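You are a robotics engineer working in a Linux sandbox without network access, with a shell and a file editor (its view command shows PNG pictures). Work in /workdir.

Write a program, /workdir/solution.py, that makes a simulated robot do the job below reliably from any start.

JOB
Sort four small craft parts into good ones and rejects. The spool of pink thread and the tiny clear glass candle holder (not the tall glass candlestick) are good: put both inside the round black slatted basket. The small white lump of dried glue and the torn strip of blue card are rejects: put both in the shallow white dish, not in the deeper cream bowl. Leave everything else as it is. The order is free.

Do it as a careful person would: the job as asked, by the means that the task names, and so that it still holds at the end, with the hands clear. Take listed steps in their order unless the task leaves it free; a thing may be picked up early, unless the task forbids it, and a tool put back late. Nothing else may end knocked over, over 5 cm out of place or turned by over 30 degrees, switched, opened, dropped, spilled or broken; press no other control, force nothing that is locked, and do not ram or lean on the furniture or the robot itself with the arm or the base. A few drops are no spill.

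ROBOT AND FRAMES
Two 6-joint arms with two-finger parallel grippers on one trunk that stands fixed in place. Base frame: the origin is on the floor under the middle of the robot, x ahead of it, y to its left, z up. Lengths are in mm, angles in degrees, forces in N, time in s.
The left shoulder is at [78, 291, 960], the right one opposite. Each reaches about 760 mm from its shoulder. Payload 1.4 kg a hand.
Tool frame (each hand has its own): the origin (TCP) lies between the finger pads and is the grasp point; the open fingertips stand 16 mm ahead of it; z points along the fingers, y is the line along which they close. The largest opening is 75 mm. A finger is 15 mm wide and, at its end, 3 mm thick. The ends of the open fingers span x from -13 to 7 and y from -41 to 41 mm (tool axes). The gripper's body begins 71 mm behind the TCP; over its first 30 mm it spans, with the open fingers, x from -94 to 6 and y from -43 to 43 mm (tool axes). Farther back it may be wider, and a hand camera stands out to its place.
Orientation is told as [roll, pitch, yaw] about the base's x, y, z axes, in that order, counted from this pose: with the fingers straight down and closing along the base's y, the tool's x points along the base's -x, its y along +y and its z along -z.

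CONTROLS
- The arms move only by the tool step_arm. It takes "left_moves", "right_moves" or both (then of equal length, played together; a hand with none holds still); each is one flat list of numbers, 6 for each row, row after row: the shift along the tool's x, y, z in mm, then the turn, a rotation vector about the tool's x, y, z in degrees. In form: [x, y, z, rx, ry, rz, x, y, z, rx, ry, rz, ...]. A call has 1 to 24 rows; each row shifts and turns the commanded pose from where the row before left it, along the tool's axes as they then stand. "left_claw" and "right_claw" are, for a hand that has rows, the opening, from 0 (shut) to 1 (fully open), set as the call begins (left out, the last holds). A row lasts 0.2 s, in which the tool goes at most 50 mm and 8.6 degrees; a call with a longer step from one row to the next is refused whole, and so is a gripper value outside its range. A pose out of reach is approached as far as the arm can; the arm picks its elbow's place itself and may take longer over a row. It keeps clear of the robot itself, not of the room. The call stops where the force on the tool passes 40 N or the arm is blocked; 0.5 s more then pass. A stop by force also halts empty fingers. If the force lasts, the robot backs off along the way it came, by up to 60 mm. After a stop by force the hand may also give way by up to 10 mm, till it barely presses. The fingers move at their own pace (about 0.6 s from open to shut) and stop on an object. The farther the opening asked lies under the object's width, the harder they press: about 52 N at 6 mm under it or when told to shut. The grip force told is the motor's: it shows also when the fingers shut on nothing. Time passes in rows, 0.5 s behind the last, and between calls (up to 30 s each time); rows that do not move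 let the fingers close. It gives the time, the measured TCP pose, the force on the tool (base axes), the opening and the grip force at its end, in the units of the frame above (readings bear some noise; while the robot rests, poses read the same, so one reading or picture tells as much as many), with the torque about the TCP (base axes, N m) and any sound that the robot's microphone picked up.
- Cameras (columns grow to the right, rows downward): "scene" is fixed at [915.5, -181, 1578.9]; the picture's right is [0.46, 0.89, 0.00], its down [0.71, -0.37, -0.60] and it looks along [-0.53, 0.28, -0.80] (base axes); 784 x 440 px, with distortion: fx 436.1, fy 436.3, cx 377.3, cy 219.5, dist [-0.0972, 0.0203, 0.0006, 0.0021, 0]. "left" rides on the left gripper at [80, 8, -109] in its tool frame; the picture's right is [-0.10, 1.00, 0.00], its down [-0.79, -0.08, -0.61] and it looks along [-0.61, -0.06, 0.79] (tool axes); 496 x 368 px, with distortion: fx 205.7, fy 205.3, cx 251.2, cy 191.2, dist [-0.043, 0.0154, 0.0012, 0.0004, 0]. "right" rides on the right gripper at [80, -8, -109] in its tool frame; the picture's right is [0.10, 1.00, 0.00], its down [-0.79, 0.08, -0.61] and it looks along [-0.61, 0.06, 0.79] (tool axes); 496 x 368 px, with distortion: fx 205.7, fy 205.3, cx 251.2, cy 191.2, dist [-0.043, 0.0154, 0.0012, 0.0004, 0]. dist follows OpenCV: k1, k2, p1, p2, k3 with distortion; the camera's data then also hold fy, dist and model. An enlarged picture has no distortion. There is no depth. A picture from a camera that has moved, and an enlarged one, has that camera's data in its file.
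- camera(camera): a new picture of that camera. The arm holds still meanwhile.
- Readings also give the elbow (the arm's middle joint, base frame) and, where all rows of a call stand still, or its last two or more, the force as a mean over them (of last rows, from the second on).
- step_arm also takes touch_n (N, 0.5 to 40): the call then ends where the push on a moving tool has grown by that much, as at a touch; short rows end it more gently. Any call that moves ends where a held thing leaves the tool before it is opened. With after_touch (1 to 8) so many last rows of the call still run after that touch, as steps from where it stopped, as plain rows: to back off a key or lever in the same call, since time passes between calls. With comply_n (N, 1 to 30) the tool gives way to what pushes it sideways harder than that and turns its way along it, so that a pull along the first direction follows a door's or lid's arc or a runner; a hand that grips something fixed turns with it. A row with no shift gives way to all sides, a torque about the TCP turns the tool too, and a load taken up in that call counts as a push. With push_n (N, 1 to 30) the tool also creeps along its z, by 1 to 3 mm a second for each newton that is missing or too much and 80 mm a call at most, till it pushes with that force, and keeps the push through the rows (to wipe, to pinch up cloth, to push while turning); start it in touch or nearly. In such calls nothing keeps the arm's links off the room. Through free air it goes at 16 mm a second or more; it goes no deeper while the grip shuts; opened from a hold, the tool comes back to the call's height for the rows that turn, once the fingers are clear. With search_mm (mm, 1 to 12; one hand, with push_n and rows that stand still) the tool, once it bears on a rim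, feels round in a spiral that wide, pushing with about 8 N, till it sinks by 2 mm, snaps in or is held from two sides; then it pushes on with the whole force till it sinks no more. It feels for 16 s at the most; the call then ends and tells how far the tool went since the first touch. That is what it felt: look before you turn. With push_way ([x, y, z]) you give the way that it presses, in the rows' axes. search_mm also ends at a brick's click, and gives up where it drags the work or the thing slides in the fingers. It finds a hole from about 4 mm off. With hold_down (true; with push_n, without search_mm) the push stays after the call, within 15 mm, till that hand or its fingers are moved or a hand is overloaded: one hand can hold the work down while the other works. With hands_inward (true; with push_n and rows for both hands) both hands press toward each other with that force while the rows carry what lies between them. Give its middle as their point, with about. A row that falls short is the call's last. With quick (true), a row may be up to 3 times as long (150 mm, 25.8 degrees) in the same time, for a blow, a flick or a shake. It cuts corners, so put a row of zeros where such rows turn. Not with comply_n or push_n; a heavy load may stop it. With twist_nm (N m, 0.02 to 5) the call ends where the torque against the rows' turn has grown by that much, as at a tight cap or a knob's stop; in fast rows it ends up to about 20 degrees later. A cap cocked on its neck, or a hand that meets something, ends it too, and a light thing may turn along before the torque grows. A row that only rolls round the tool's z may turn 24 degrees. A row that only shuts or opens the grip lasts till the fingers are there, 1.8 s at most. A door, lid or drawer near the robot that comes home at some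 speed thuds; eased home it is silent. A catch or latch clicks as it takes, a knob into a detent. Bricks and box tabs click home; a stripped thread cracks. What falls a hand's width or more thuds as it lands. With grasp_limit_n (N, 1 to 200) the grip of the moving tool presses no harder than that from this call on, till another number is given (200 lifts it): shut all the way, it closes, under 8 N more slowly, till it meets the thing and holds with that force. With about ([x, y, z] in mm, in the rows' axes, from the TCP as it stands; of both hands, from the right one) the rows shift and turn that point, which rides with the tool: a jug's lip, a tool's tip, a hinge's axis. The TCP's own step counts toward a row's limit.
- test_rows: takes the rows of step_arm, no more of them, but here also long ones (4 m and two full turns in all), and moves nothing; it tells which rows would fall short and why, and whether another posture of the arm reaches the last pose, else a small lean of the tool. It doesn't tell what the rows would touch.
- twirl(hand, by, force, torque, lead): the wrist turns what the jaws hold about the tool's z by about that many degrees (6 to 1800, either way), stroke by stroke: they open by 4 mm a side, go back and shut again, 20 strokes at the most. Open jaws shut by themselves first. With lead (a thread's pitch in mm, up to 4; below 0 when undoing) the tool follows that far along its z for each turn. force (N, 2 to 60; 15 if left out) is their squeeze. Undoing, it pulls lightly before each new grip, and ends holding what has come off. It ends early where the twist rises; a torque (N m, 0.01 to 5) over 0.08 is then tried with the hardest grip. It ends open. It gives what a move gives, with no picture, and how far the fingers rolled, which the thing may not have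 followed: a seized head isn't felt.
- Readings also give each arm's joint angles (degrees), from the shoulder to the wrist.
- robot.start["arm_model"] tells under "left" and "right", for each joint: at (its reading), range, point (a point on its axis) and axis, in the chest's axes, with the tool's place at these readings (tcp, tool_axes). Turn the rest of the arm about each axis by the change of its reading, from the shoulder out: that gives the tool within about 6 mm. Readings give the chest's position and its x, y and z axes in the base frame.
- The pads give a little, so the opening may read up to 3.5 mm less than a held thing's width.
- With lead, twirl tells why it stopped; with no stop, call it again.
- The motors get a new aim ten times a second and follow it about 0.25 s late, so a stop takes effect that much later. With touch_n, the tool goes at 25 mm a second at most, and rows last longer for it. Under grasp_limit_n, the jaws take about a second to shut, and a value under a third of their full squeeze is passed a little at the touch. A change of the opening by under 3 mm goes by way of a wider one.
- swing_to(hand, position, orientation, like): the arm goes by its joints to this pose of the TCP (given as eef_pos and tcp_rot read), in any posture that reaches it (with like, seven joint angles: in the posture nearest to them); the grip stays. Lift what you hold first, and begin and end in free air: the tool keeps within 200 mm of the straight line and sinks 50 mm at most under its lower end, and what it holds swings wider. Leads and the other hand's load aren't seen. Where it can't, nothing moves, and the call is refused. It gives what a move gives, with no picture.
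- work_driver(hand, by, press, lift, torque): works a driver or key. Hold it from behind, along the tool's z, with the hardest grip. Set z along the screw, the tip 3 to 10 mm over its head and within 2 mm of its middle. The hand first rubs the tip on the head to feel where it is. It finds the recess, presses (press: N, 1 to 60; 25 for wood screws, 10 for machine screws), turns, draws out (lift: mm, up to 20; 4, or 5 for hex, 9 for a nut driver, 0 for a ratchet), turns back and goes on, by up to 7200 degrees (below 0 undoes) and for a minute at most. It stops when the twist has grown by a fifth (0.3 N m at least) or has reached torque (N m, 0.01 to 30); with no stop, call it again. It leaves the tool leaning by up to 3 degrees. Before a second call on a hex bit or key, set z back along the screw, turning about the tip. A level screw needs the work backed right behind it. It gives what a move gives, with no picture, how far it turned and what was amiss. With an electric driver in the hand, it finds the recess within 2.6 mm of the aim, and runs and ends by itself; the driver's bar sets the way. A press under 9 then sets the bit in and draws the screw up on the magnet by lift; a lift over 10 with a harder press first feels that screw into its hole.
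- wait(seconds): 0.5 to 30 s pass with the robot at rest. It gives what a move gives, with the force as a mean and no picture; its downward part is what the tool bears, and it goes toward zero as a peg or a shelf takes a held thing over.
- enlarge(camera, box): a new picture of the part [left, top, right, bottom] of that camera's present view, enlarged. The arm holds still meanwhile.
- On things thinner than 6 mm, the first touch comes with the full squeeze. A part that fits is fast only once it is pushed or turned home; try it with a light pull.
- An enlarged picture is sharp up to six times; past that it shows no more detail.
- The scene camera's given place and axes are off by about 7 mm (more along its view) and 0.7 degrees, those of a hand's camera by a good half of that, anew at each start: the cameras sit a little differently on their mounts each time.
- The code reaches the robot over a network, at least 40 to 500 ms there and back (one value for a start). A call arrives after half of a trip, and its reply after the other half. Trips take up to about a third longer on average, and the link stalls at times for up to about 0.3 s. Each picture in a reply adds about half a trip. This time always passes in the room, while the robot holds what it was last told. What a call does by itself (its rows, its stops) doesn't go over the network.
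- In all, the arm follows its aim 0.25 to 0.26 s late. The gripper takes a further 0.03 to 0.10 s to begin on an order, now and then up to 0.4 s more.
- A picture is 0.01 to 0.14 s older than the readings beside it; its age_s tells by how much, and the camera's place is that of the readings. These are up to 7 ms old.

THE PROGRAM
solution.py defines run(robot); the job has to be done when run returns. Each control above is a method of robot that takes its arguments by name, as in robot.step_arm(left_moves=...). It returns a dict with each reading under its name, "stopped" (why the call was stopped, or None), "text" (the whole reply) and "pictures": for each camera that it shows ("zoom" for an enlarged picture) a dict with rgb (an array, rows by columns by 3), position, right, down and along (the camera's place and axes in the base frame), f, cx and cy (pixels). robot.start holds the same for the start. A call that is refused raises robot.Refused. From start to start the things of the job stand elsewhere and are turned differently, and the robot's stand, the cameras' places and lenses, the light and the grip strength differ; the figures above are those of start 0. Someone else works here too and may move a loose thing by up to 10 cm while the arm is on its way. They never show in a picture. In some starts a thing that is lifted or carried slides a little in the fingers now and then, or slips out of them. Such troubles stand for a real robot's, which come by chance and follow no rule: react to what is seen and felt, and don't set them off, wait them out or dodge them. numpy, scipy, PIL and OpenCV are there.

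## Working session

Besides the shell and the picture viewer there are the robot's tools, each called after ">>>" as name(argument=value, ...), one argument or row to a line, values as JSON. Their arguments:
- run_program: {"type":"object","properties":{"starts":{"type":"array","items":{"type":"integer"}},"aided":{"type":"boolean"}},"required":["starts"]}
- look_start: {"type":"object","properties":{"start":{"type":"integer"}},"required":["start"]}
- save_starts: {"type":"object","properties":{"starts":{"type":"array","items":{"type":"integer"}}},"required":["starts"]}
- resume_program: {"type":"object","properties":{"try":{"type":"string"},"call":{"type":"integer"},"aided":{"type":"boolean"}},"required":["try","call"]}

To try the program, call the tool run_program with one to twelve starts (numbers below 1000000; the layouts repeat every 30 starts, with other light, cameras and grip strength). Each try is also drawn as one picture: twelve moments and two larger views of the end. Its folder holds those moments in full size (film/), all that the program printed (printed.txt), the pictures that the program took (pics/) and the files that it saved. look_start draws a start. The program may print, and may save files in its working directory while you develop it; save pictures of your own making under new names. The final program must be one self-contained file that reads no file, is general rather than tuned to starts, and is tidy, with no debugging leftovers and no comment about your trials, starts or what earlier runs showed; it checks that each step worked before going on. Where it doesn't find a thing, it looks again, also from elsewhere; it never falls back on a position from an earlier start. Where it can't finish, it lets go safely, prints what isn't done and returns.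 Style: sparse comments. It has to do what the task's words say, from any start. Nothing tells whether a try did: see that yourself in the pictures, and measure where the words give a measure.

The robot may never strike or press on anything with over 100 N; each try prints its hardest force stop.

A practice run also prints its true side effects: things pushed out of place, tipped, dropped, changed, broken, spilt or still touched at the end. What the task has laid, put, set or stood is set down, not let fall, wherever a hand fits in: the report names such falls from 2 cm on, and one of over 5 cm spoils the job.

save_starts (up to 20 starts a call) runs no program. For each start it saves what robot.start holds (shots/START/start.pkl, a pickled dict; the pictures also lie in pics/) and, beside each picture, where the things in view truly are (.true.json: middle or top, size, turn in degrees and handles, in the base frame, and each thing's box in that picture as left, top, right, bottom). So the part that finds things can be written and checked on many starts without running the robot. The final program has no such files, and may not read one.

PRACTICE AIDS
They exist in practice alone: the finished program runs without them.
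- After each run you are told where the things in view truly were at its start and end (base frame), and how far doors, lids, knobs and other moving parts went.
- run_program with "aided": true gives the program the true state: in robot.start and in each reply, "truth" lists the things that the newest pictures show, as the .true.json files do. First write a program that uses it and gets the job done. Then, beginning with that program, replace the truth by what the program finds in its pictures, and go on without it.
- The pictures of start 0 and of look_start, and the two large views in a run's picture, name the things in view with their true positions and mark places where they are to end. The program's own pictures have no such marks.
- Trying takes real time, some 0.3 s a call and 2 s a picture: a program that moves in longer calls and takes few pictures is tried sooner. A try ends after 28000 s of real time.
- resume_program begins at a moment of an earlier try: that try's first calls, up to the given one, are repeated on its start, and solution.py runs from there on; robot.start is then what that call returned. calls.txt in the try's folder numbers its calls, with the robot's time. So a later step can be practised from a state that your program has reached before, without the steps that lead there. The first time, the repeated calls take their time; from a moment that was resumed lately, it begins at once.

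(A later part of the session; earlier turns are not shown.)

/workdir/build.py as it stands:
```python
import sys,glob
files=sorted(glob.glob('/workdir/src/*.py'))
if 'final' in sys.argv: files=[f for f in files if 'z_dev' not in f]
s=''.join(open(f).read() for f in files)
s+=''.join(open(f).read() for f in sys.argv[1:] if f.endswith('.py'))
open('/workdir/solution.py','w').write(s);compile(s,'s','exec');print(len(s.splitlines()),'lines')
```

>>> resume_program(
  try="024_start250",
  call=108,
  aided=true,
)

```text
start 250: the program ran to its end; ended at 387 s after 108 calls; force stops 0; side effects: none; picture: runs/027_start250/film.png
truly, at the start (base frame, mm): thread spool middle [485.0, 19.0, 771.0], turned -154.0 degrees; round slatted basket middle [638.0, -22.0, 788.0], turned 44.0 degrees; small glass candle holder middle [447.0, 91.0, 764.0], turned 147.0 degrees; dried glue wad middle [325.0, 48.0, 756.0], turned 144.0 degrees; trinket dish middle [511.0, 150.0, 762.0], turned -45.0 degrees; torn card scrap middle [501.0, -74.0, 759.0], turned 156.0 degrees; ring light middle [514.0, 321.0, 955.0], turned -45.0 degrees; ring light key middle [493.0, 309.0, 772.0], slid to -0.0 (shut 0.0, open 2.0); eraser middle [553.0, -161.0, 756.0], turned -45.0 degrees; wide glue brush middle [624.0, 175.0, 756.0], turned -41.0 degrees
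truly, at the end (base frame, mm): thread spool middle [627.0, -31.0, 775.0], turned -165.0 degrees; round slatted basket middle [638.0, -23.0, 788.0], turned 43.0 degrees; small glass candle holder middle [663.0, -20.0, 768.0], turned 140.0 degrees; dried glue wad middle [533.0, 158.0, 766.0], turned 26.0 degrees; trinket dish middle [511.0, 150.0, 762.0], turned -45.0 degrees; torn card scrap middle [501.0, 151.0, 772.0], turned -119.0 degrees; glued vase middle [254.0, 648.0, 802.0], turned -45.0 degrees; shallow plastic tub middle [273.0, 668.0, 777.0], turned -28.0 degrees; glue dish middle [140.0, 755.0, 763.0], turned -26.0 degrees; silver glitter jar lid middle [133.0, 870.0, 866.0], turned -45.0 degrees; flat glue brush middle [-14.0, 845.0, 756.0], turned -53.0 degrees; silver glitter jar middle [133.0, 870.0, 811.0], turned -45.0 degrees; glue bottle lid middle [60.0, 929.0, 861.0], turned 105.0 degrees
truly, parts that move: ring light key slides from 0 (shut) to 2 (open) mm: -0 at the start, -0 to -0 on the way, -0 at the end
```

```bash
cd /workdir && grep -v "steer\|sight" runs/027_start250/dev.txt | cut -c1-200
```

```text
SURVEY ['glass', 'spool', 'card', 'glue']
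OVER [513.8  36.1 750. ]
  look #7 ['basket', 'dish'] twist [ 0.9 -2.7 -1.4] shift [-3.2  4.9  5.2] mounts 1
PICK card 207.0 card 0.79 at [547. -65.] yaw -3 err [ 0.6 -0.8] eyaw -2
  plan tilt 42 yaw -14 roll -15 gap 42 r 540 skew 12
  look #9 ['basket'] twist [ 2.3 -3.4 -1.3] shift [-4.7  4.5  8. ] mounts 2
  spot card 0.67 at [549. -63.] yaw 0 err [2.5 0.3] eyaw 1 (close 0.67)
  plan tilt 43 yaw -12 roll -12 gap 42 r 543 skew 12
  look #13 ['basket'] twist [ 2.4 -3.6 -1.4] shift [-5.   3.9  8.2] mounts 2
  spot card 0.56 at [551. -63.] yaw 3 err [4.1 0.8] eyaw 4 (close 0.56)
  plan tilt 44 yaw -9 roll -9 gap 42 r 544 skew 12
  landed  #18 tips 0.8 cmd [-4.8  1.7 -9.4] F [-2.2  0.   3.8] gap 42.2 0.0 obj(tool) [-4.1 -3.5 15.6] z 759.0 tilt 0
  down    #19 tips 0.9 cmd [-6.1  1.5 -9.5] F [-1.4  1.3  3.1] gap 23.1 0.0 obj(tool) [-3.  -3.4 14.7] z 759.0 tilt 0
  NUDGE round slatted basket [1. 1. 0.] yaw 0.0 tilt 0 call 20
  shut    #20 tips 1.0 cmd [-6.9  2.3 -9.6] F [-1.6 -0.8  3.2] gap 17.6 2.7 obj(tool) [-2.3 -1.7 14.2] z 759.0 tilt 1
  STOP call 21 stopped in row 12 (right hand): the held thing left the tool; the commanded pose is now the measured one
  ! failed #25 tips 72.2 cmd [ 2.8  2.4 12.4] F [ 1.2  0.8 -1. ] gap 74.8 0.1 obj(tool) [42.7 -0.  69.8] z 759.0 tilt 0
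! not inside card none
SURVEY ['card']
PICK card 248.5 card 0.83 at [540. -67.] yaw 10 err [ 1.1 -2.2] eyaw -2
  plan tilt 39 yaw -23 roll -25 gap 42 r 533 skew -11
  look #36 ['basket'] twist [ 2.2 -3.4 -1.9] shift [-4.3  2.   8.1] mounts 3
  spot card 0.81 at [541. -67.] yaw 10 err [ 2.2 -2.2] eyaw -2 (close 0.81)
  plan tilt 39 yaw -23 roll -25 gap 42 r 534 skew -11
  look #40 ['basket'] twist [ 2.7 -3.9 -2. ] shift [-5.4  1.   8.1] mounts 3
  spot card 0.70 at [540. -67.] yaw 10 err [ 0.5 -2.4] eyaw -2 (close 0.70)
  plan tilt 39 yaw -23 roll -25 gap 42 r 532 skew -11
  landed  #44 tips 1.5 cmd [-2.5  1.5 -8.5] F [-3.2 -2.2  4.7] gap 41.8 0.0 obj(tool) [-9.   5.5 21.4] z 759.0 tilt 0
  down    #45 tips 1.2 cmd [-4.6 -0.3 -8.1] F [-4.5 -2.8  3. ] gap 23.5 0.1 obj(tool) [-7.6  3.6 19.8] z 759.0 tilt 0
  shut    #46 tips 1.4 cmd [-5.1  0.1 -8.3] F [-2.5 -1.6  2.4] gap 17.2 7.2 obj(tool) [-7.1  3.1 19.6] z 759.0 tilt 0
  picked  #48 tips 42.4 cmd [-1.6  0.4  8.9] F [ 3.7  1.7 -2. ] gap 17.2 7.4 obj(tool) [-6.5  2.8 20.1] z 799.0 tilt 1
  fall 8 [-4.7 11.4  8.8 -0.2  0. ]
  look #50 ['basket', 'dish'] twist [ 1.6 -1.4 -3. ] shift [-7.6  2.7  5.5] mounts 3
  fall 8 [-3.5 11.5  3.8 -0.2  0. ]
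  lowered #57 tips 17.1 cmd [-2.5  0.2 -5.5] F [-2.9 -3.3  2.5] gap 17.0 6.2 obj(tool) [-6.7  0.4 19.9] z 774.0 tilt 7
  inside card card 0.87 at [482. 167.] yaw 53 err [-5.8  6. ] eyaw -5
PICK glue 310.6 glue 1.01 at [308.  60.] yaw 250 err [-4.7  2.7] eyaw -4
  plan tilt 19 yaw 5 roll 14 gap 64 r 436 skew 0
  look #68 ['dish'] twist [ 1.6 -1.4 -2.1] shift [-8.   3.9  5.6] mounts 4
  spot glue 0.87 at [309.  58.] yaw 253 err [-3.6  1.7] eyaw -1 (close 0.87)
  plan tilt 19 yaw 6 roll 17 gap 64 r 436 skew 0
  look #72 ['dish'] twist [ 1.3 -1.5 -1.7] shift [-8.4  4.5  5.3] mounts 4
  spot glue 0.84 at [310.  58.] yaw 256 err [-3.   1.7] eyaw 2 (close 0.84)
  plan tilt 18 yaw 7 roll 20 gap 64 r 436 skew 0
  landed  #76 tips 3.7 cmd [-2.6 -2.  -9.9] F [-1.4 -1.6  6.2] gap 63.0 0.1 obj(tool) [ 3.  -2.6 15. ] z 756.0 tilt 19
  down    #77 tips 3.7 cmd [ -4.1  -4.2 -10. ] F [-2.8 -2.4  4.8] gap 48.3 0.1 obj(tool) [ 5.5 -1.7 14.2] z 756.0 tilt 19
  shut    #78 tips 3.7 cmd [ -4.4  -4.4 -10. ] F [-2.9 -3.   5.3] gap 35.5 8.4 obj(tool) [ 5.3 -3.3 14.2] z 756.0 tilt 19
  picked  #80 tips 43.7 cmd [1.7 2.5 9.9] F [-0.6  0.1 -2.3] gap 35.5 8.7 obj(tool) [ 4.9 -2.7 15.5] z 795.0 tilt 18
  fall 5 [ 20.9 -12.1 -87.8  30.1   0. ]
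  look #83 ['basket', 'dish'] twist [ 1.8 -2.5 -1.4] shift [-10.2   5.2   5. ] mounts 4
  fall 5 [ 19.7 -11.  -84.6  30.5   0. ]
  lowered #92 tips 7.4 cmd [ -6.3  -4.8 -14.9] F [-5.5 -4.7  4.1] gap 34.9 15.8 obj(tool) [ 1.3  2.  13.8] z 773.0 tilt 41
  MOVED dried glue wad [535.0, 157.0, 773.0] [535.0, 160.0, 767.0] call 93
  inside glue glue 1.00 at [517. 173.] yaw 0 err [-3.8  6.2] eyaw 44
  inside spool spool 0.87 at [618. -24.] yaw 0 err [ 2.5 -1.9]
! not inside glass none
  inside card card 0.75 at [483. 166.] yaw 53 err [-6.   6.2] eyaw -8
  inside glue glue 1.00 at [517. 173.] yaw 0 err [-3.9  6.3] eyaw 44
SURVEY ['glass']
end cpu 25
```

```bash
cd /workdir && python3 build.py
```

```text
1339 lines
```

>>> run_program(
  starts=[300,303,304,305,307,309,312,317,319,320,323,326],
  aided=true,
)

```text
start 300: the program ran to its end; ended at 305 s after 170 calls; force stops 0; side effects: none; picture: runs/028_start300/film.png
truly, at the start (base frame, mm): thread spool middle [414.0, 55.0, 771.0], turned 78.0 degrees; round slatted basket middle [659.0, 2.0, 788.0], turned -45.0 degrees; small glass candle holder middle [361.0, 31.0, 764.0], turned 104.0 degrees; dried glue wad middle [292.0, 131.0, 756.0], turned -29.0 degrees; trinket dish middle [542.0, 111.0, 762.0], turned -141.0 degrees; torn card scrap middle [452.0, -44.0, 759.0], turned 53.0 degrees; ring light middle [514.0, 321.0, 955.0], turned -45.0 degrees; ring light key middle [493.0, 309.0, 772.0], slid to -0.0 (shut 0.0, open 2.0); eraser middle [553.0, -161.0, 756.0], turned -45.0 degrees; wide glue brush middle [624.0, 175.0, 756.0], turned -41.0 degrees; brush water cup middle [596.0, 401.0, 793.0], turned -45.0 degrees
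truly, at the end (base frame, mm): thread spool middle [667.0, 2.0, 775.0], turned 71.0 degrees; round slatted basket middle [661.0, 3.0, 788.0], turned -45.0 degrees; small glass candle holder middle [700.0, 12.0, 768.0], turned 84.0 degrees; dried glue wad middle [533.0, 129.0, 765.0], turned -133.0 degrees; trinket dish middle [542.0, 111.0, 762.0], turned -141.0 degrees; torn card scrap middle [548.0, 106.0, 771.0], turned 43.0 degrees; glued vase middle [254.0, 648.0, 802.0], turned -45.0 degrees; shallow plastic tub middle [273.0, 668.0, 777.0], turned -28.0 degrees; glue dish middle [140.0, 755.0, 763.0], turned -26.0 degrees; flat glue brush middle [-14.0, 845.0, 756.0], turned -53.0 degrees; silver glitter jar middle [133.0, 870.0, 811.0], turned -45.0 degrees
truly, parts that move: ring light key slides from 0 (shut) to 2 (open) mm: -0 at the start, -0 to -0 on the way, -0 at the end

start 303: the program ran to its end; ended at 287 s after 166 calls; force stops 0; side effects: none; picture: runs/028_start303/film.png
truly, at the start (base frame, mm): thread spool middle [532.0, -126.0, 771.0], turned -67.0 degrees; round slatted basket middle [684.0, -102.0, 788.0], turned -44.0 degrees; small glass candle holder middle [558.0, -33.0, 764.0], turned -120.0 degrees; dried glue wad middle [380.0, -35.0, 756.0], turned -145.0 degrees; trinket dish middle [476.0, 131.0, 762.0], turned 138.0 degrees; torn card scrap middle [489.0, -40.0, 759.0], turned 146.0 degrees; ring light middle [549.0, 286.0, 955.0], turned -45.0 degrees; eraser middle [589.0, -196.0, 756.0], turned -45.0 degrees; ring light key middle [528.0, 274.0, 772.0], slid to -0.0 (shut 0.0, open 2.0)
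truly, at the end (base frame, mm): thread spool middle [702.0, -75.0, 775.0], turned -56.0 degrees; round slatted basket middle [684.0, -102.0, 788.0], turned -44.0 degrees; small glass candle holder middle [704.0, -111.0, 768.0], turned -131.0 degrees; dried glue wad middle [480.0, 138.0, 764.0], turned -53.0 degrees; trinket dish middle [475.0, 128.0, 762.0], turned 135.0 degrees; torn card scrap middle [471.0, 119.0, 772.0], turned 150.0 degrees; glued vase middle [290.0, 613.0, 802.0], turned -45.0 degrees; glue dish middle [176.0, 719.0, 763.0], turned -26.0 degrees; shallow plastic tub middle [309.0, 633.0, 777.0], turned -28.0 degrees; silver glitter jar lid middle [168.0, 834.0, 866.0], turned -45.0 degrees; flat glue brush middle [22.0, 810.0, 756.0], turned -53.0 degrees; silver glitter jar middle [168.0, 834.0, 811.0], turned -45.0 degrees; glue bottle lid middle [95.0, 894.0, 861.0], turned 105.0 degrees
truly, parts that move: ring light key slides from 0 (shut) to 2 (open) mm: -0 at the start, -0 to -0 on the way, -0 at the end

start 304: the program ran to its end; ended at 257 s after 151 calls; force stops 0; side effects: none; picture: runs/028_start304/film.png
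truly, at the start (base frame, mm): thread spool middle [371.0, -30.0, 771.0], turned 83.0 degrees; round slatted basket middle [624.0, -34.0, 788.0], turned -45.0 degrees; small glass candle holder middle [395.0, -81.0, 764.0], turned 160.0 degrees; dried glue wad middle [382.0, 52.0, 756.0], turned -34.0 degrees; trinket dish middle [476.0, 115.0, 762.0], turned -45.0 degrees; torn card scrap middle [503.0, -112.0, 759.0], turned 42.0 degrees; ring light middle [479.0, 286.0, 955.0], turned -45.0 degrees; ring light key middle [457.0, 274.0, 772.0], slid to -0.0 (shut 0.0, open 2.0); eraser middle [518.0, -196.0, 756.0], turned -45.0 degrees; wide glue brush middle [589.0, 139.0, 756.0], turned -41.0 degrees; brush water cup middle [561.0, 366.0, 793.0], turned -45.0 degrees; bead bowl middle [629.0, 262.0, 773.0], turned -45.0 degrees
truly, at the end (base frame, mm): thread spool middle [635.0, -5.0, 775.0], turned 87.0 degrees; round slatted basket middle [624.0, -34.0, 788.0], turned -45.0 degrees; small glass candle holder middle [635.0, -44.0, 768.0], turned 100.0 degrees; dried glue wad middle [482.0, 90.0, 768.0], turned -78.0 degrees; trinket dish middle [476.0, 115.0, 762.0], turned -45.0 degrees; torn card scrap middle [477.0, 114.0, 769.0], turned 35.0 degrees; glued vase middle [219.0, 613.0, 802.0], turned -45.0 degrees; shallow plastic tub middle [238.0, 633.0, 777.0], turned -28.0 degrees; glue dish middle [105.0, 719.0, 763.0], turned -26.0 degrees; silver glitter jar lid middle [98.0, 834.0, 866.0], turned -45.0 degrees; silver glitter jar middle [98.0, 834.0, 811.0], turned -45.0 degrees; flat glue brush middle [-49.0, 810.0, 756.0], turned -53.0 degrees; tall glass candlestick middle [190.0, 861.0, 852.0], turned -35.0 degrees; glue bottle middle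 [25.0, 894.0, 807.0], turned 105.0 degrees
truly, parts that move: ring light key slides from 0 (shut) to 2 (open) mm: -0 at the start, -0 to -0 on the way, -0 at the end; tripod clamp jaw slides from -2 (shut) to 20 (open) mm: -0.3 at the start, -0.3 to -0.3 on the way, -0.3 at the end

start 305: the program ran to its end; ended at 736 s after 302 calls; force stops 0; side effects: none; picture: runs/028_start305/film.png
truly, at the start (base frame, mm): thread spool middle [400.0, -74.0, 771.0], turned -156.0 degrees; round slatted basket middle [653.0, -133.0, 788.0], turned 54.0 degrees; small glass candle holder middle [533.0, 24.0, 764.0], turned 17.0 degrees; dried glue wad middle [282.0, -15.0, 756.0], turned -125.0 degrees; trinket dish middle [395.0, 101.0, 762.0], turned 149.0 degrees; torn card scrap middle [467.0, -153.0, 759.0], turned -171.0 degrees; ring light middle [514.0, 251.0, 955.0], turned -45.0 degrees; ring light key middle [493.0, 238.0, 772.0], slid to -0.0 (shut 0.0, open 2.0); eraser middle [553.0, -231.0, 756.0], turned -45.0 degrees
truly, at the end (base frame, mm): thread spool middle [657.0, -112.0, 775.0], turned -163.0 degrees; round slatted basket middle [653.0, -133.0, 788.0], turned 54.0 degrees; small glass candle holder middle [655.0, -147.0, 768.0], turned 4.0 degrees; dried glue wad middle [375.0, 102.0, 767.0], turned 99.0 degrees; trinket dish middle [395.0, 101.0, 762.0], turned 149.0 degrees; torn card scrap middle [405.0, 98.0, 771.0], turned -121.0 degrees; glued vase middle [254.0, 578.0, 802.0], turned -45.0 degrees; glue dish middle [140.0, 684.0, 763.0], turned -26.0 degrees; shallow plastic tub middle [273.0, 598.0, 777.0], turned -28.0 degrees; silver glitter jar lid middle [133.0, 799.0, 866.0], turned -45.0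 degrees; silver glitter jar middle [133.0, 799.0, 811.0], turned -45.0 degrees; flat glue brush middle [-14.0, 774.0, 756.0], turned -53.0 degrees; glue bottle lid middle [60.0, 858.0, 861.0], turned 105.0 degrees; tall glass candlestick middle [225.0, 825.0, 852.0], turned -35.0 degrees; glue bottle middle [60.0, 858.0, 807.0], turned 105.0 degrees
truly, parts that move: ring light key slides from 0 (shut) to 2 (open) mm: -0 at the start, -0 to -0 on the way, -0 at the end

start 307: the program ran to its end; ended at 261 s after 154 calls; force stops 0; side effects: none; picture: runs/028_start307/film.png
truly, at the start (base frame, mm): thread spool middle [414.0, -74.0, 771.0], turned -111.0 degrees; round slatted basket middle [624.0, -34.0, 788.0], turned -45.0 degrees; small glass candle holder middle [470.0, -45.0, 764.0], turned 99.0 degrees; dried glue wad middle [319.0, 119.0, 756.0], turned 76.0 degrees; trinket dish middle [491.0, 102.0, 762.0], turned 143.0 degrees; torn card scrap middle [370.0, 36.0, 759.0], turned 30.0 degrees; ring light middle [479.0, 286.0, 955.0], turned -45.0 degrees; ring light key middle [457.0, 274.0, 772.0], slid to -0.0 (shut 0.0, open 2.0); wide glue brush middle [589.0, 139.0, 756.0], turned -41.0 degrees; eraser middle [518.0, -196.0, 756.0], turned -45.0 degrees
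truly, at the end (base frame, mm): thread spool middle [553.0, -109.0, 775.0], turned -166.0 degrees; round slatted basket middle [575.0, -116.0, 788.0], turned -44.0 degrees; small glass candle holder middle [581.0, -128.0, 768.0], turned 150.0 degrees; dried glue wad middle [482.0, 83.0, 764.0], turned 52.0 degrees; trinket dish middle [491.0, 102.0, 762.0], turned 143.0 degrees; torn card scrap middle [492.0, 104.0, 767.0], turned -22.0 degrees; glued vase middle [219.0, 613.0, 802.0], turned -45.0 degrees; shallow plastic tub middle [238.0, 633.0, 777.0], turned -28.0 degrees; glue dish middle [105.0, 719.0, 763.0], turned -26.0 degrees; flat glue brush middle [-49.0, 810.0, 756.0], turned -53.0 degrees
truly, parts that move: ring light key slides from 0 (shut) to 2 (open) mm: -0 at the start, -0 to -0 on the way, -0 at the end; tripod clamp jaw slides from -2 (shut) to 20 (open) mm: -0.3 at the start, -0.3 to -0.3 on the way, -0.3 at the end

start 309: the program ran to its end; ended at 320 s after 168 calls; force stops 0; side effects: small glass candle holder was let fall 3 cm into its place; picture: runs/028_start309/film.png
truly, at the start (base frame, mm): thread spool middle [496.0, -24.0, 771.0], turned -40.0 degrees; round slatted basket middle [730.0, -69.0, 788.0], turned -45.0 degrees; small glass candle holder middle [442.0, 33.0, 764.0], turned 62.0 degrees; dried glue wad middle [396.0, -45.0, 756.0], turned 81.0 degrees; trinket dish middle [582.0, 80.0, 762.0], turned -45.0 degrees; torn card scrap middle [489.0, -123.0, 759.0], turned -125.0 degrees; ring light middle [585.0, 251.0, 955.0], turned -45.0 degrees; ring light key middle [563.0, 239.0, 772.0], slid to -0.0 (shut 0.0, open 2.0); eraser middle [624.0, -231.0, 756.0], turned -45.0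 degrees
truly, at the end (base frame, mm): thread spool middle [744.0, -97.0, 768.0], turned 76.0 degrees; round slatted basket middle [730.0, -69.0, 788.0], turned -45.0 degrees; small glass candle holder middle [749.0, -52.0, 768.0], turned 62.0 degrees; dried glue wad middle [578.0, 63.0, 764.0], turned 127.0 degrees; trinket dish middle [581.0, 80.0, 762.0], turned -45.0 degrees; torn card scrap middle [585.0, 88.0, 770.0], turned 154.0 degrees; glue dish middle [211.0, 684.0, 763.0], turned -26.0 degrees; glued vase middle [325.0, 578.0, 802.0], turned -45.0 degrees; silver glitter jar lid middle [203.0, 799.0, 866.0], turned -45.0 degrees; flat glue brush middle [57.0, 774.0, 756.0], turned -53.0 degrees; shallow plastic tub middle [344.0, 598.0, 777.0], turned -28.0 degrees; silver glitter jar middle [203.0, 799.0, 811.0], turned -45.0 degrees; glue bottle lid middle [130.0, 858.0, 861.0], turned 105.0 degrees; glue bottle middle [130.0, 858.0, 807.0], turned 105.0 degrees; tall glass candlestick middle [296.0, 825.0, 852.0], turned -35.0 degrees
truly, parts that move: ring light key slides from 0 (shut) to 2 (open) mm: -0 at the start, -0 to -0 on the way, -0 at the end

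start 312: the program ran to its end; ended at 350 s after 180 calls; force stops 0; side effects: none; picture: runs/028_start312/film.png
truly, at the start (base frame, mm): thread spool middle [453.0, -29.0, 771.0], turned -110.0 degrees; round slatted basket middle [708.0, -121.0, 788.0], turned -35.0 degrees; small glass candle holder middle [500.0, 26.0, 764.0], turned -4.0 degrees; dried glue wad middle [418.0, 84.0, 756.0], turned 178.0 degrees; trinket dish middle [579.0, 84.0, 762.0], turned -36.0 degrees; torn card scrap middle [460.0, -96.0, 759.0], turned 24.0 degrees; ring light middle [549.0, 286.0, 955.0], turned -45.0 degrees; eraser middle [589.0, -196.0, 756.0], turned -45.0 degrees; ring light key middle [528.0, 274.0, 772.0], slid to -0.0 (shut 0.0, open 2.0)
truly, at the end (base frame, mm): thread spool middle [710.0, -124.0, 775.0], turned -129.0 degrees; round slatted basket middle [708.0, -121.0, 788.0], turned -35.0 degrees; small glass candle holder middle [741.0, -121.0, 768.0], turned -17.0 degrees; dried glue wad middle [567.0, 99.0, 764.0], turned 115.0 degrees; trinket dish middle [579.0, 84.0, 762.0], turned -36.0 degrees; torn card scrap middle [583.0, 81.0, 770.0], turned 41.0 degrees; glued vase middle [290.0, 613.0, 802.0], turned -45.0 degrees; glue dish middle [176.0, 719.0, 763.0], turned -26.0 degrees; shallow plastic tub middle [309.0, 633.0, 777.0], turned -28.0 degrees
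truly, parts that move: ring light key slides from 0 (shut) to 2 (open) mm: -0 at the start, -0 to -0 on the way, -0 at the end

start 317: the program ran to its end; ended at 337 s after 167 calls; force stops 0; side effects: none; picture: runs/028_start317/film.png
truly, at the start (base frame, mm): thread spool middle [493.0, -30.0, 771.0], turned -117.0 degrees; round slatted basket middle [727.0, -145.0, 788.0], turned 23.0 degrees; small glass candle holder middle [619.0, -28.0, 764.0], turned -84.0 degrees; dried glue wad middle [413.0, 2.0, 756.0], turned -92.0 degrees; trinket dish middle [462.0, 87.0, 762.0], turned -46.0 degrees; torn card scrap middle [548.0, -80.0, 759.0], turned 72.0 degrees; ring light middle [549.0, 286.0, 955.0], turned -45.0 degrees; eraser middle [589.0, -196.0, 756.0], turned -45.0 degrees; ring light key middle [528.0, 274.0, 772.0], slid to -0.0 (shut 0.0, open 2.0)
truly, at the end (base frame, mm): thread spool middle [707.0, -152.0, 775.0], turned -138.0 degrees; round slatted basket middle [727.0, -147.0, 788.0], turned 24.0 degrees; small glass candle holder middle [746.0, -137.0, 768.0], turned -114.0 degrees; dried glue wad middle [458.0, 101.0, 764.0], turned -55.0 degrees; trinket dish middle [462.0, 87.0, 762.0], turned -46.0 degrees; torn card scrap middle [468.0, 80.0, 770.0], turned 41.0 degrees; glued vase middle [290.0, 613.0, 802.0], turned -45.0 degrees; glue dish middle [176.0, 719.0, 763.0], turned -26.0 degrees; shallow plastic tub middle [309.0, 633.0, 777.0], turned -28.0 degrees; silver glitter jar lid middle [168.0, 834.0, 866.0], turned -45.0 degrees; flat glue brush middle [22.0, 810.0, 756.0], turned -53.0 degrees; silver glitter jar middle [168.0, 834.0, 811.0], turned -45.0 degrees; glue bottle lid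 middle [95.0, 894.0, 861.0], turned 105.0 degrees; glue bottle middle [95.0, 894.0, 807.0], turned 105.0 degrees; tall glass candlestick middle [260.0, 861.0, 852.0], turned -35.0 degrees
truly, parts that move: ring light key slides from 0 (shut) to 2 (open) mm: -0 at the start, -0 to -0 on the way, -0 at the end

start 319: the program ran to its end; ended at 364 s after 182 calls; force stops 0; side effects: small glass candle holder was let fall 3 cm into its place; picture: runs/028_start319/film.png
truly, at the start (base frame, mm): thread spool middle [479.0, 33.0, 771.0], turned -93.0 degrees; round slatted basket middle [730.0, 2.0, 788.0], turned -45.0 degrees; small glass candle holder middle [540.0, -18.0, 764.0], turned -52.0 degrees; dried glue wad middle [371.0, 93.0, 756.0], turned -23.0 degrees; trinket dish middle [474.0, 185.0, 762.0], turned -138.0 degrees; torn card scrap middle [490.0, -66.0, 759.0], turned -178.0 degrees; ring light middle [585.0, 321.0, 955.0], turned -45.0 degrees; ring light key middle [563.0, 309.0, 772.0], slid to -0.0 (shut 0.0, open 2.0); eraser middle [624.0, -161.0, 756.0], turned -45.0 degrees
truly, at the end (base frame, mm): thread spool middle [704.0, -13.0, 775.0], turned -116.0 degrees; round slatted basket middle [726.0, -4.0, 788.0], turned -41.0 degrees; small glass candle holder middle [742.0, -11.0, 768.0], turned -63.0 degrees; dried glue wad middle [470.0, 169.0, 766.0], turned -74.0 degrees; trinket dish middle [471.0, 184.0, 762.0], turned -135.0 degrees; torn card scrap middle [466.0, 191.0, 770.0], turned -144.0 degrees; glued vase middle [325.0, 648.0, 802.0], turned -45.0 degrees; glue dish middle [211.0, 755.0, 763.0], turned -26.0 degrees; shallow plastic tub middle [344.0, 668.0, 777.0], turned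 -28.0 degrees; flat glue brush middle [57.0, 845.0, 756.0], turned -53.0 degrees; silver glitter jar lid middle [203.0, 870.0, 866.0], turned -45.0 degrees; silver glitter jar middle [203.0, 870.0, 811.0], turned -45.0 degrees
truly, parts that move: ring light key slides from 0 (shut) to 2 (open) mm: -0 at the start, -0 to -0 on the way, -0 at the end

start 320: the program ran to its end; ended at 389 s after 197 calls; force stops 0; side effects: none; picture: runs/028_start320/film.png
truly, at the start (base frame, mm): thread spool middle [590.0, -40.0, 771.0], turned -83.0 degrees; round slatted basket middle [693.0, -113.0, 788.0], turned 41.0 degrees; small glass candle holder middle [470.0, 45.0, 764.0], turned -57.0 degrees; dried glue wad middle [274.0, 84.0, 756.0], turned -86.0 degrees; trinket dish middle [546.0, 115.0, 762.0], turned -45.0 degrees; torn card scrap middle [476.0, -73.0, 759.0], turned -112.0 degrees; ring light middle [549.0, 286.0, 955.0], turned -45.0 degrees; ring light key middle [528.0, 274.0, 772.0], slid to -0.0 (shut 0.0, open 2.0); eraser middle [589.0, -196.0, 756.0], turned -45.0 degrees
truly, at the end (base frame, mm): thread spool middle [702.0, -124.0, 775.0], turned -72.0 degrees; round slatted basket middle [693.0, -114.0, 788.0], turned 41.0 degrees; small glass candle holder middle [730.0, -109.0, 768.0], turned -106.0 degrees; dried glue wad middle [553.0, 98.0, 766.0], turned -80.0 degrees; trinket dish middle [545.0, 111.0, 762.0], turned -47.0 degrees; torn card scrap middle [544.0, 112.0, 769.0], turned -149.0 degrees; glued vase middle [290.0, 613.0, 802.0], turned -45.0 degrees; glue dish middle [176.0, 719.0, 763.0], turned -26.0 degrees; shallow plastic tub middle [309.0, 633.0, 777.0], turned -28.0 degrees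; silver glitter jar lid middle [168.0, 834.0, 866.0], turned -45.0 degrees; flat glue brush middle [22.0, 810.0, 756.0], turned -53.0 degrees; silver glitter jar middle [168.0, 834.0, 811.0], turned -45.0 degrees; glue bottle middle [95.0, 894.0, 807.0], turned 105.0 degrees; tall glass candlestick middle [261.0, 861.0, 852.0], turned -35.0 degrees
truly, parts that move: ring light key slides from 0 (shut) to 2 (open) mm: -0 at the start, -0 to -0 on the way, -0 at the end

start 323: the program ran to its end; ended at 494 s after 356 calls; force stops 7, the hardest at 40 N; side effects: none; picture: runs/028_start323/film.png
truly, at the start (base frame, mm): thread spool middle [618.0, -113.0, 771.0], turned 47.0 degrees; round slatted basket middle [730.0, -69.0, 788.0], turned -45.0 degrees; small glass candle holder middle [601.0, -31.0, 764.0], turned -23.0 degrees; dried glue wad middle [350.0, 32.0, 756.0], turned 104.0 degrees; trinket dish middle [582.0, 80.0, 762.0], turned -45.0 degrees; torn card scrap middle [488.0, -92.0, 759.0], turned 104.0 degrees; ring light middle [585.0, 251.0, 955.0], turned -45.0 degrees; ring light key middle [563.0, 239.0, 772.0], slid to -0.0 (shut 0.0, open 2.0); eraser middle [624.0, -231.0, 756.0], turned -45.0 degrees
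truly, at the end (base frame, mm): thread spool middle [733.0, -78.0, 804.0], turned 42.0 degrees; round slatted basket middle [712.0, -76.0, 788.0], turned -47.0 degrees; small glass candle holder middle [727.0, -69.0, 768.0], turned -33.0 degrees; dried glue wad middle [570.0, 80.0, 764.0], turned 120.0 degrees; trinket dish middle [584.0, 79.0, 762.0], turned -44.0 degrees; torn card scrap middle [594.0, 71.0, 773.0], turned 47.0 degrees; glued vase middle [325.0, 578.0, 802.0], turned -45.0 degrees; glue dish middle [211.0, 684.0, 763.0], turned -26.0 degrees; shallow plastic tub middle [344.0, 598.0, 777.0], turned -28.0 degrees; silver glitter jar lid middle [203.0, 799.0, 866.0], turned -45.0 degrees; flat glue brush middle [57.0, 774.0, 756.0], turned -53.0 degrees; silver glitter jar middle [203.0, 799.0, 811.0], turned -45.0 degrees; glue bottle lid middle [130.0, 858.0, 861.0], turned 105.0 degrees; plastic offcut middle [129.0, 815.0, 751.0], turned -38.0 degrees; glue bottle middle [130.0, 858.0, 807.0], turned 105.0 degrees; tall glass candlestick middle [296.0, 825.0, 852.0], turned -35.0 degrees
truly, parts that move: ring light key slides from 0 (shut) to 2 (open) mm: -0 at the start, -0 to -0 on the way, -0 at the end

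start 326: the program ran to its end; ended at 290 s after 169 calls; force stops 0; side effects: none; picture: runs/028_start326/film.png
truly, at the start (base frame, mm): thread spool middle [529.0, -184.0, 771.0], turned 158.0 degrees; round slatted basket middle [730.0, -150.0, 788.0], turned -126.0 degrees; small glass candle holder middle [454.0, 20.0, 764.0], turned -113.0 degrees; dried glue wad middle [441.0, 86.0, 756.0], turned -140.0 degrees; trinket dish middle [595.0, 53.0, 762.0], turned -20.0 degrees; torn card scrap middle [414.0, -19.0, 759.0], turned -49.0 degrees; ring light middle [585.0, 251.0, 955.0], turned -45.0 degrees; ring light key middle [563.0, 239.0, 772.0], slid to -0.0 (shut 0.0, open 2.0)
truly, at the end (base frame, mm): thread spool middle [727.0, -152.0, 775.0], turned 147.0 degrees; round slatted basket middle [730.0, -150.0, 788.0], turned -126.0 degrees; small glass candle holder middle [770.0, -147.0, 768.0], turned -124.0 degrees; dried glue wad middle [592.0, 53.0, 764.0], turned -62.0 degrees; trinket dish middle [594.0, 54.0, 762.0], turned -19.0 degrees; torn card scrap middle [614.0, 63.0, 776.0], turned -64.0 degrees; glue dish middle [211.0, 684.0, 763.0], turned -26.0 degrees; glued vase middle [325.0, 578.0, 802.0], turned -45.0 degrees; silver glitter jar lid middle [203.0, 799.0, 866.0], turned -45.0 degrees; shallow plastic tub middle [344.0, 598.0, 777.0], turned -28.0 degrees; flat glue brush middle [57.0, 774.0, 756.0], turned -53.0 degrees; silver glitter jar middle [203.0, 799.0, 811.0], turned -45.0 degrees; glue bottle lid middle [130.0, 858.0, 861.0], turned 105.0 degrees; plastic offcut middle [129.0, 815.0, 751.0], turned -38.0 degrees; glue bottle middle [130.0, 858.0, 807.0], turned 105.0 degrees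; tall glass candlestick middle [296.0, 825.0, 852.0], turned -35.0 degrees
truly, parts that move: ring light key slides from 0 (shut) to 2 (open) mm: -0 at the start, -0 to -0 on the way, -0 at the end
```

```bash
cd /workdir; cat brief.py; python3 brief.py 028 | cut -c1-260 | head -90
```

```text
import sys,re,glob,os
runs=[]
for a in sys.argv[1:]: runs+=sorted(glob.glob(f'/workdir/runs/{a}*'),key=lambda s:int(s.split('start')[-1]))
for r in runs:
    out=[]
    for l in open(f'{r}/dev.txt'):
        l=l.strip()
        if l.startswith('PICK'): out.append('\n   '+l.split()[1].upper())
        elif l.startswith('SURVEY') and out: out.append('survey')
        elif l.startswith('OVER') and out: out.append('over')
        elif 'MOVED' in l:
            n=[float(x) for x in re.findall(r'-?\d+\.\d+',l)];w=l.split('[')[0].split()
            out.append('mv:%s(%d,%d,%d)#%s'%({'holder':'glass','scrap':'card'}.get(w[-1],w[-1]),n[3]-n[0],n[4]-n[1],n[5]-n[2],l.split()[-1]))
        elif 'NUDGE' in l: out.append('nudge#'+l.split()[-1])
        elif l.startswith('landed'): out.append('L'+l.split()[3])
        elif 'STOP' in l: out.append('STOP#'+l.split()[2]+('left' if 'left the' in l else l[14:90]))
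        elif 'SHORT' in l: out.append('SHORT#'+l.split()[2])
        elif l.startswith('fall'): out.append('f'+l.split()[1])
        elif l.startswith('spot'): out.append('s'+l.split()[2]+('' if 'err' not in l else '(%d,%d)'%tuple(float(x) for x in l.split('err [')[1].split(']')[0].split())))
        elif l.startswith('picked'): out.append('g'+l.split('gap ')[1].split()[0])
        elif l.startswith('! notl'): out.append('!notlowered')
        elif l.startswith(('! held','! fail','! putb','! eased')): out.append('!'+l.split()[1]+'#'+l.split('#')[1].split()[0]+' gap'+l.split('gap ')[1].split()[0])
        elif l.startswith(('!','Traceback','Not done','Stopped')): out.append(l[:150])
    print(os.path.basename(r),' '.join(out))
028_start300 
   GLASS mv:spool(-7,-59,0)#12 s0.96(-2,-1) s0.97(-3,-2) g30.8 f2 f1 nudge#35 
   SPOOL ! lost none (close 0.22) !failed#52 gap74.9 ! not inside spool none survey 
   SPOOL s0.84(-2,0) s0.68(-5,0) g26.9 f0 f0 
   CARD s0.86(0,1) s0.77(-1,1) L-0.8 mv:card(4,-2,0)#111 g16.0 f11 f12 mv:card(-3,0,-7)#125 
   GLUE s0.97(-2,6) s1.07(-2,6) L2.2 g36.3 f10 f9 mv:wad(6,-2,-7)#158
028_start303 
   GLASS s0.91(0,1) s0.87(0,0) g30.2 f1 f1 
   SPOOL s0.84(1,-1) s0.76(0,-1) g26.7 f2 f1 mv:spool(8,2,-3)#69 
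   CARD s0.88(0,0) s0.84(-1,0) L-0.4 g17.4 f10 f9 nudge#100 STOP#100left !heldup#100 gap15.4 !notlowered f9 f9 nudge#111 nudge#113 
   GLUE s1.06(2,1) s0.95(2,2) L-4.5 L-5.5 g36.5 f5 f5 mv:wad(0,1,-4)#154
028_start304 
   GLASS mv:spool(-50,21,0)#10 s0.78(-3,6) s0.76(-5,5) g29.6 f1 f1 
   SPOOL s0.87(-1,1) s0.88(-1,1) s0.81(-2,1) g26.6 f1 f1 mv:spool(4,1,-2)#73 
   CARD s0.88(0,0) s0.76(1,2) L3.7 g16.9 f8 f8 mv:card(-2,4,-7)#105 
   GLUE s0.99(0,-1) s1.00(-1,-1) L1.6 g36.9 f22 f21 mv:wad(8,2,-15)#139 mv:card(-4,7,-1)#139
028_start305 
   GLASS s0.80(0,2) s0.87(1,1) g31.2 f0 f0 
   SPOOL s0.87(-1,1) s0.78(-3,0) g26.1 f0 f0 
   CARD s0.85(-1,-1) s0.81(-2,-1) L-0.0 mv:card(2,-9,0)#87 g16.0 f8 f8 mv:card(-4,1,-2)#100 
   GLUE s0.80(-1,0) s0.83(0,0) L1.2 L0.6 !eased#124 gap49.1 !failed#128 gap74.9 ! not inside glue none survey 
   GLUE s0.82(-1,0) s0.84(-1,0) L1.0 L-0.2 !eased#157 gap48.8 !failed#161 gap74.9 ! not inside glue none survey 
   GLUE s0.84(0,0) s0.88(-1,0) L1.8 L1.7 !eased#188 gap48.8 !failed#192 gap74.9 ! not inside glue none survey 
   GLUE s0.85(-1,0) s0.90(-3,0) L3.8 L2.5 !eased#221 gap48.0 !failed#225 gap74.9 ! not inside glue none survey 
   GLUE s0.98(1,0) s0.86(1,0) L0.3 !failed#251 gap74.9 ! not inside glue none survey 
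   GLUE s0.88(0,0) s0.89(-2,1) L0.3 g33.9 f14 f12 nudge#287 nudge#288 nudge#289 mv:wad(8,0,-9)#290 nudge#290
028_start307 
   GLASS mv:basket(-41,-69,0)#10 mv:basket(-8,-13,0)#11 ! follow #11 hand ['basket 1.36 at [ 566. -109.] yaw 0 err [1.6 3.4]', 'dish 1.07 at [479. 103.] yaw 0 err [-1.6 -3.4]'] s0.79(0,0) s0.76(1,-1) s0.86(0,-1) g30.9 f0 f0 
   SPOOL s0.84(0,0) s0.81(-2,-2) g26.2 f0 f0 
   CARD s0.89(0,0) s0.85(-2,0) L0.5 mv:card(3,-4,0)#90 g17.0 f9 f9 mv:card(0,9,-7)#103 
   GLUE s0.87(0,0) s0.53(-5,-1) s0.91(-2,2) s0.94(-2,1) L1.3 g41.1 f19 f19 mv:wad(8,0,-14)#142 mv:card(4,7,-3)#142
028_start309 
   GLASS s0.96(-3,-1) s0.91(-5,-2) mv:glass(45,50,0)#17 mv:glass(20,21,0)#18 !failed#23 gap75.0 ! not inside glass none survey 
   GLASS s0.78(-3,0) s0.77(-9,0) g31.0 f29 f28 mv:glass(6,4,-27)#58 
   SPOOL s0.89(-1,0) s0.78(-2,-1) g27.0 f15 f15 mv:spool(27,-20,-25)#91 
   CARD s0.86(0,0) s0.82(-1,0) L0.7 g17.3 f11 f11 mv:card(0,-2,-8)#123 
   GLUE s0.78(1,-2) s0.61(0,-3) L-0.4 g35.4 f6 f6 nudge#152 mv:wad(2,0,-6)#156
028_start312 
   GLASS s0.53(2,10) s0.53(0,8) mv:glass(-3,5,0)#20 g29.5 f2 f2 
   SPOOL s0.86(-3,-1) s0.71(-6,-3) g27.2 f1 f0 
   CARD s0.84(-2,0) s0.81(-4,1) L0.2 g17.3 f13 STOP#89left !putback#90 gap0.0 ! not inside card none survey 
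   CARD s0.84(-1,2) s0.80(-2,2) L0.6 g16.6 f12 f13 mv:card(-2,2,-6)#131 
   GLUE s0.83(-2,-6) s0.88(-2,-5) L2.3 L2.4 !eased#154 gap47.9 g36.5 f21 f21 mv:wad(8,6,-18)#168
028_start317 
   GLASS s0.89(3,3) s0.88(2,3) g30.0 f16 f14 mv:glass(3,2,-9)#34 
   SPOOL s0.86(-1,0) s0.78(-1,0) g27.0 f7 f6 nudge#67 
   CARD s0.89(0,1) s0.86(0,1) L-0.2 g17.1 f8 f8 mv:card(-2,3,-5)#100 
   GLUE s1.07(0,1) s1.01(-2,1) L-1.1 L-1.2 !eased#122 gap48.6 g37.2 f21 f20 mv:wad(-4,11,-21)#136 ! not inside glue none survey over over over over over ! not inside glue none survey
028_start319 
   GLASS mv:glass(-4,75,0)#10 s0.69(-3,-7) s0.69(4,-2) ! lost none (close 0.26) !failed#22 gap74.9 ! not inside glass none survey over 
   GLASS s0.81(2,1) s0.80(2,0) g30.0 f34 f32 nudge#61 mv:glass(11,4,-27)#61 
   SPOOL s0.83(-2,0) s0.74(-1,0) g26.9 f23 f23 nudge#92 mv:spool(-1,-2,-13)#94 nudge#94 nudge#95 
   CARD s0.86(-3,0) s0.82(-6,0) L-3.6 L-3.5 L-3.7 !eased#123 gap23.8 g17.6 f14 f13 nudge#132 mv:card(7,-5,-10)#137 
   GLUE s1.01(-2,0) s1.09(-3,0) L-0.9 mv:wad(4,-1,0)#158 g36.7 f21 f21 mv:wad(6,8,-16)#170 mv:card(-3,4,1)#170
028_start320 
   GLASS s0.82(-2,1) s0.70(-3,2) STOP#20left !failed#24 gap74.9 ! not inside glass none survey 
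   GLASS s0.83(-4,0) s0.81(-6,-1) g30.6 f2 f2 mv:glass(2,1,-4)#60 ! not inside glass none survey over over over over over 
   SPOOL s0.79(0,0) s0.81(0,0) g27.1 f1 f0 nudge#111 
   CARD s0.88(0,0) s0.84(0,0) L0.3 g17.2 f11 f14 nudge#141 nudge#143 
   GLUE s1.08(0,-3) s1.10(-1,-2) L-0.9 g37.4 f23 f23 mv:wad(-3,2,-20)#180 mv:card(-7,5,-2)#180 ! not inside glass none survey
028_start323 
   GLASS s0.83(0,0) s0.86(0,1) g30.9 f18 f17 nudge#32 mv:basket(-4,3,0)#34 mv:glass(2,3,-11)#34 
   SPOOL s0.77(0,-1) s0.64(5,1) g26.5 f2 f2 mv:glass(8,3,0)#66 !heldup#69 gap26.5 !notlowered mv:glass(-9,-3,0)#70 f2 f6 STOP#79topped in row 2 (right hand): the force on the tool passed its limit at 40 N !heldup#79 gap26.5 !notlowered f6 f4 mv:glass(5,1,0)#90
   SPOOL s0.70(-2,-2) mv:spool(17,-72,0)#148 s0.87(1,-1) s0.76(2,-2) s0.72(0,-2) g27.1 f2 f2 STOP#168stopped in row 2 (right hand): the force on the tool passed its limit at 40  !heldup#168 gap27.1 !notlowered f2 f2 mv:glass(3,1,3)#182 mv:glass(-3,-1,-3)#183 !
   CARD s0.78(5,-6) s0.77(5,-5) L-7.1 L-7.1 mv:card(14,5,0)#259 g15.8 f13 f13 mv:card(-6,4,-5)#272 
   GLUE s0.98(-3,0) s0.86(-9,-6) s1.04(-2,-1) s0.97(-2,1) s0.86(-8,-3) s1.02(-1,0) s0.96(-1,2) s1.07(-2,3) !failed#310 gap75.0 ! not inside glue none survey 
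   GLUE s0.98(0,0) s1.02(0,0) L-3.1 g35.9 f22 f23 mv:wad(4,1,-22)#344 nudge#344
028_start326 
   GLASS s0.98(-2,3) s0.86(-4,2) g30.5 f2 f2 mv:glass(2,1,-7)#38 
   SPOOL mv:spool(27,12,0)#47 mv:spool(29,12,0)#48 mv:spool(9,4,0)#49 s0.82(-15,-6) s0.86(-1,0) s0.72(0,0) g27.0 f0 f0 !heldup#70 gap27.0 !notlowered f0 f0 
   CARD s0.84(0,3) s0.76(-2,4) L-3.0 g17.3 f8 f8 
   GLUE s1.09(-1,0) s1.04(-1,0) L-0.3 g36.5 f1 f1 mv:card(5,-1,2)#155 nudge#157 nudge#158
```

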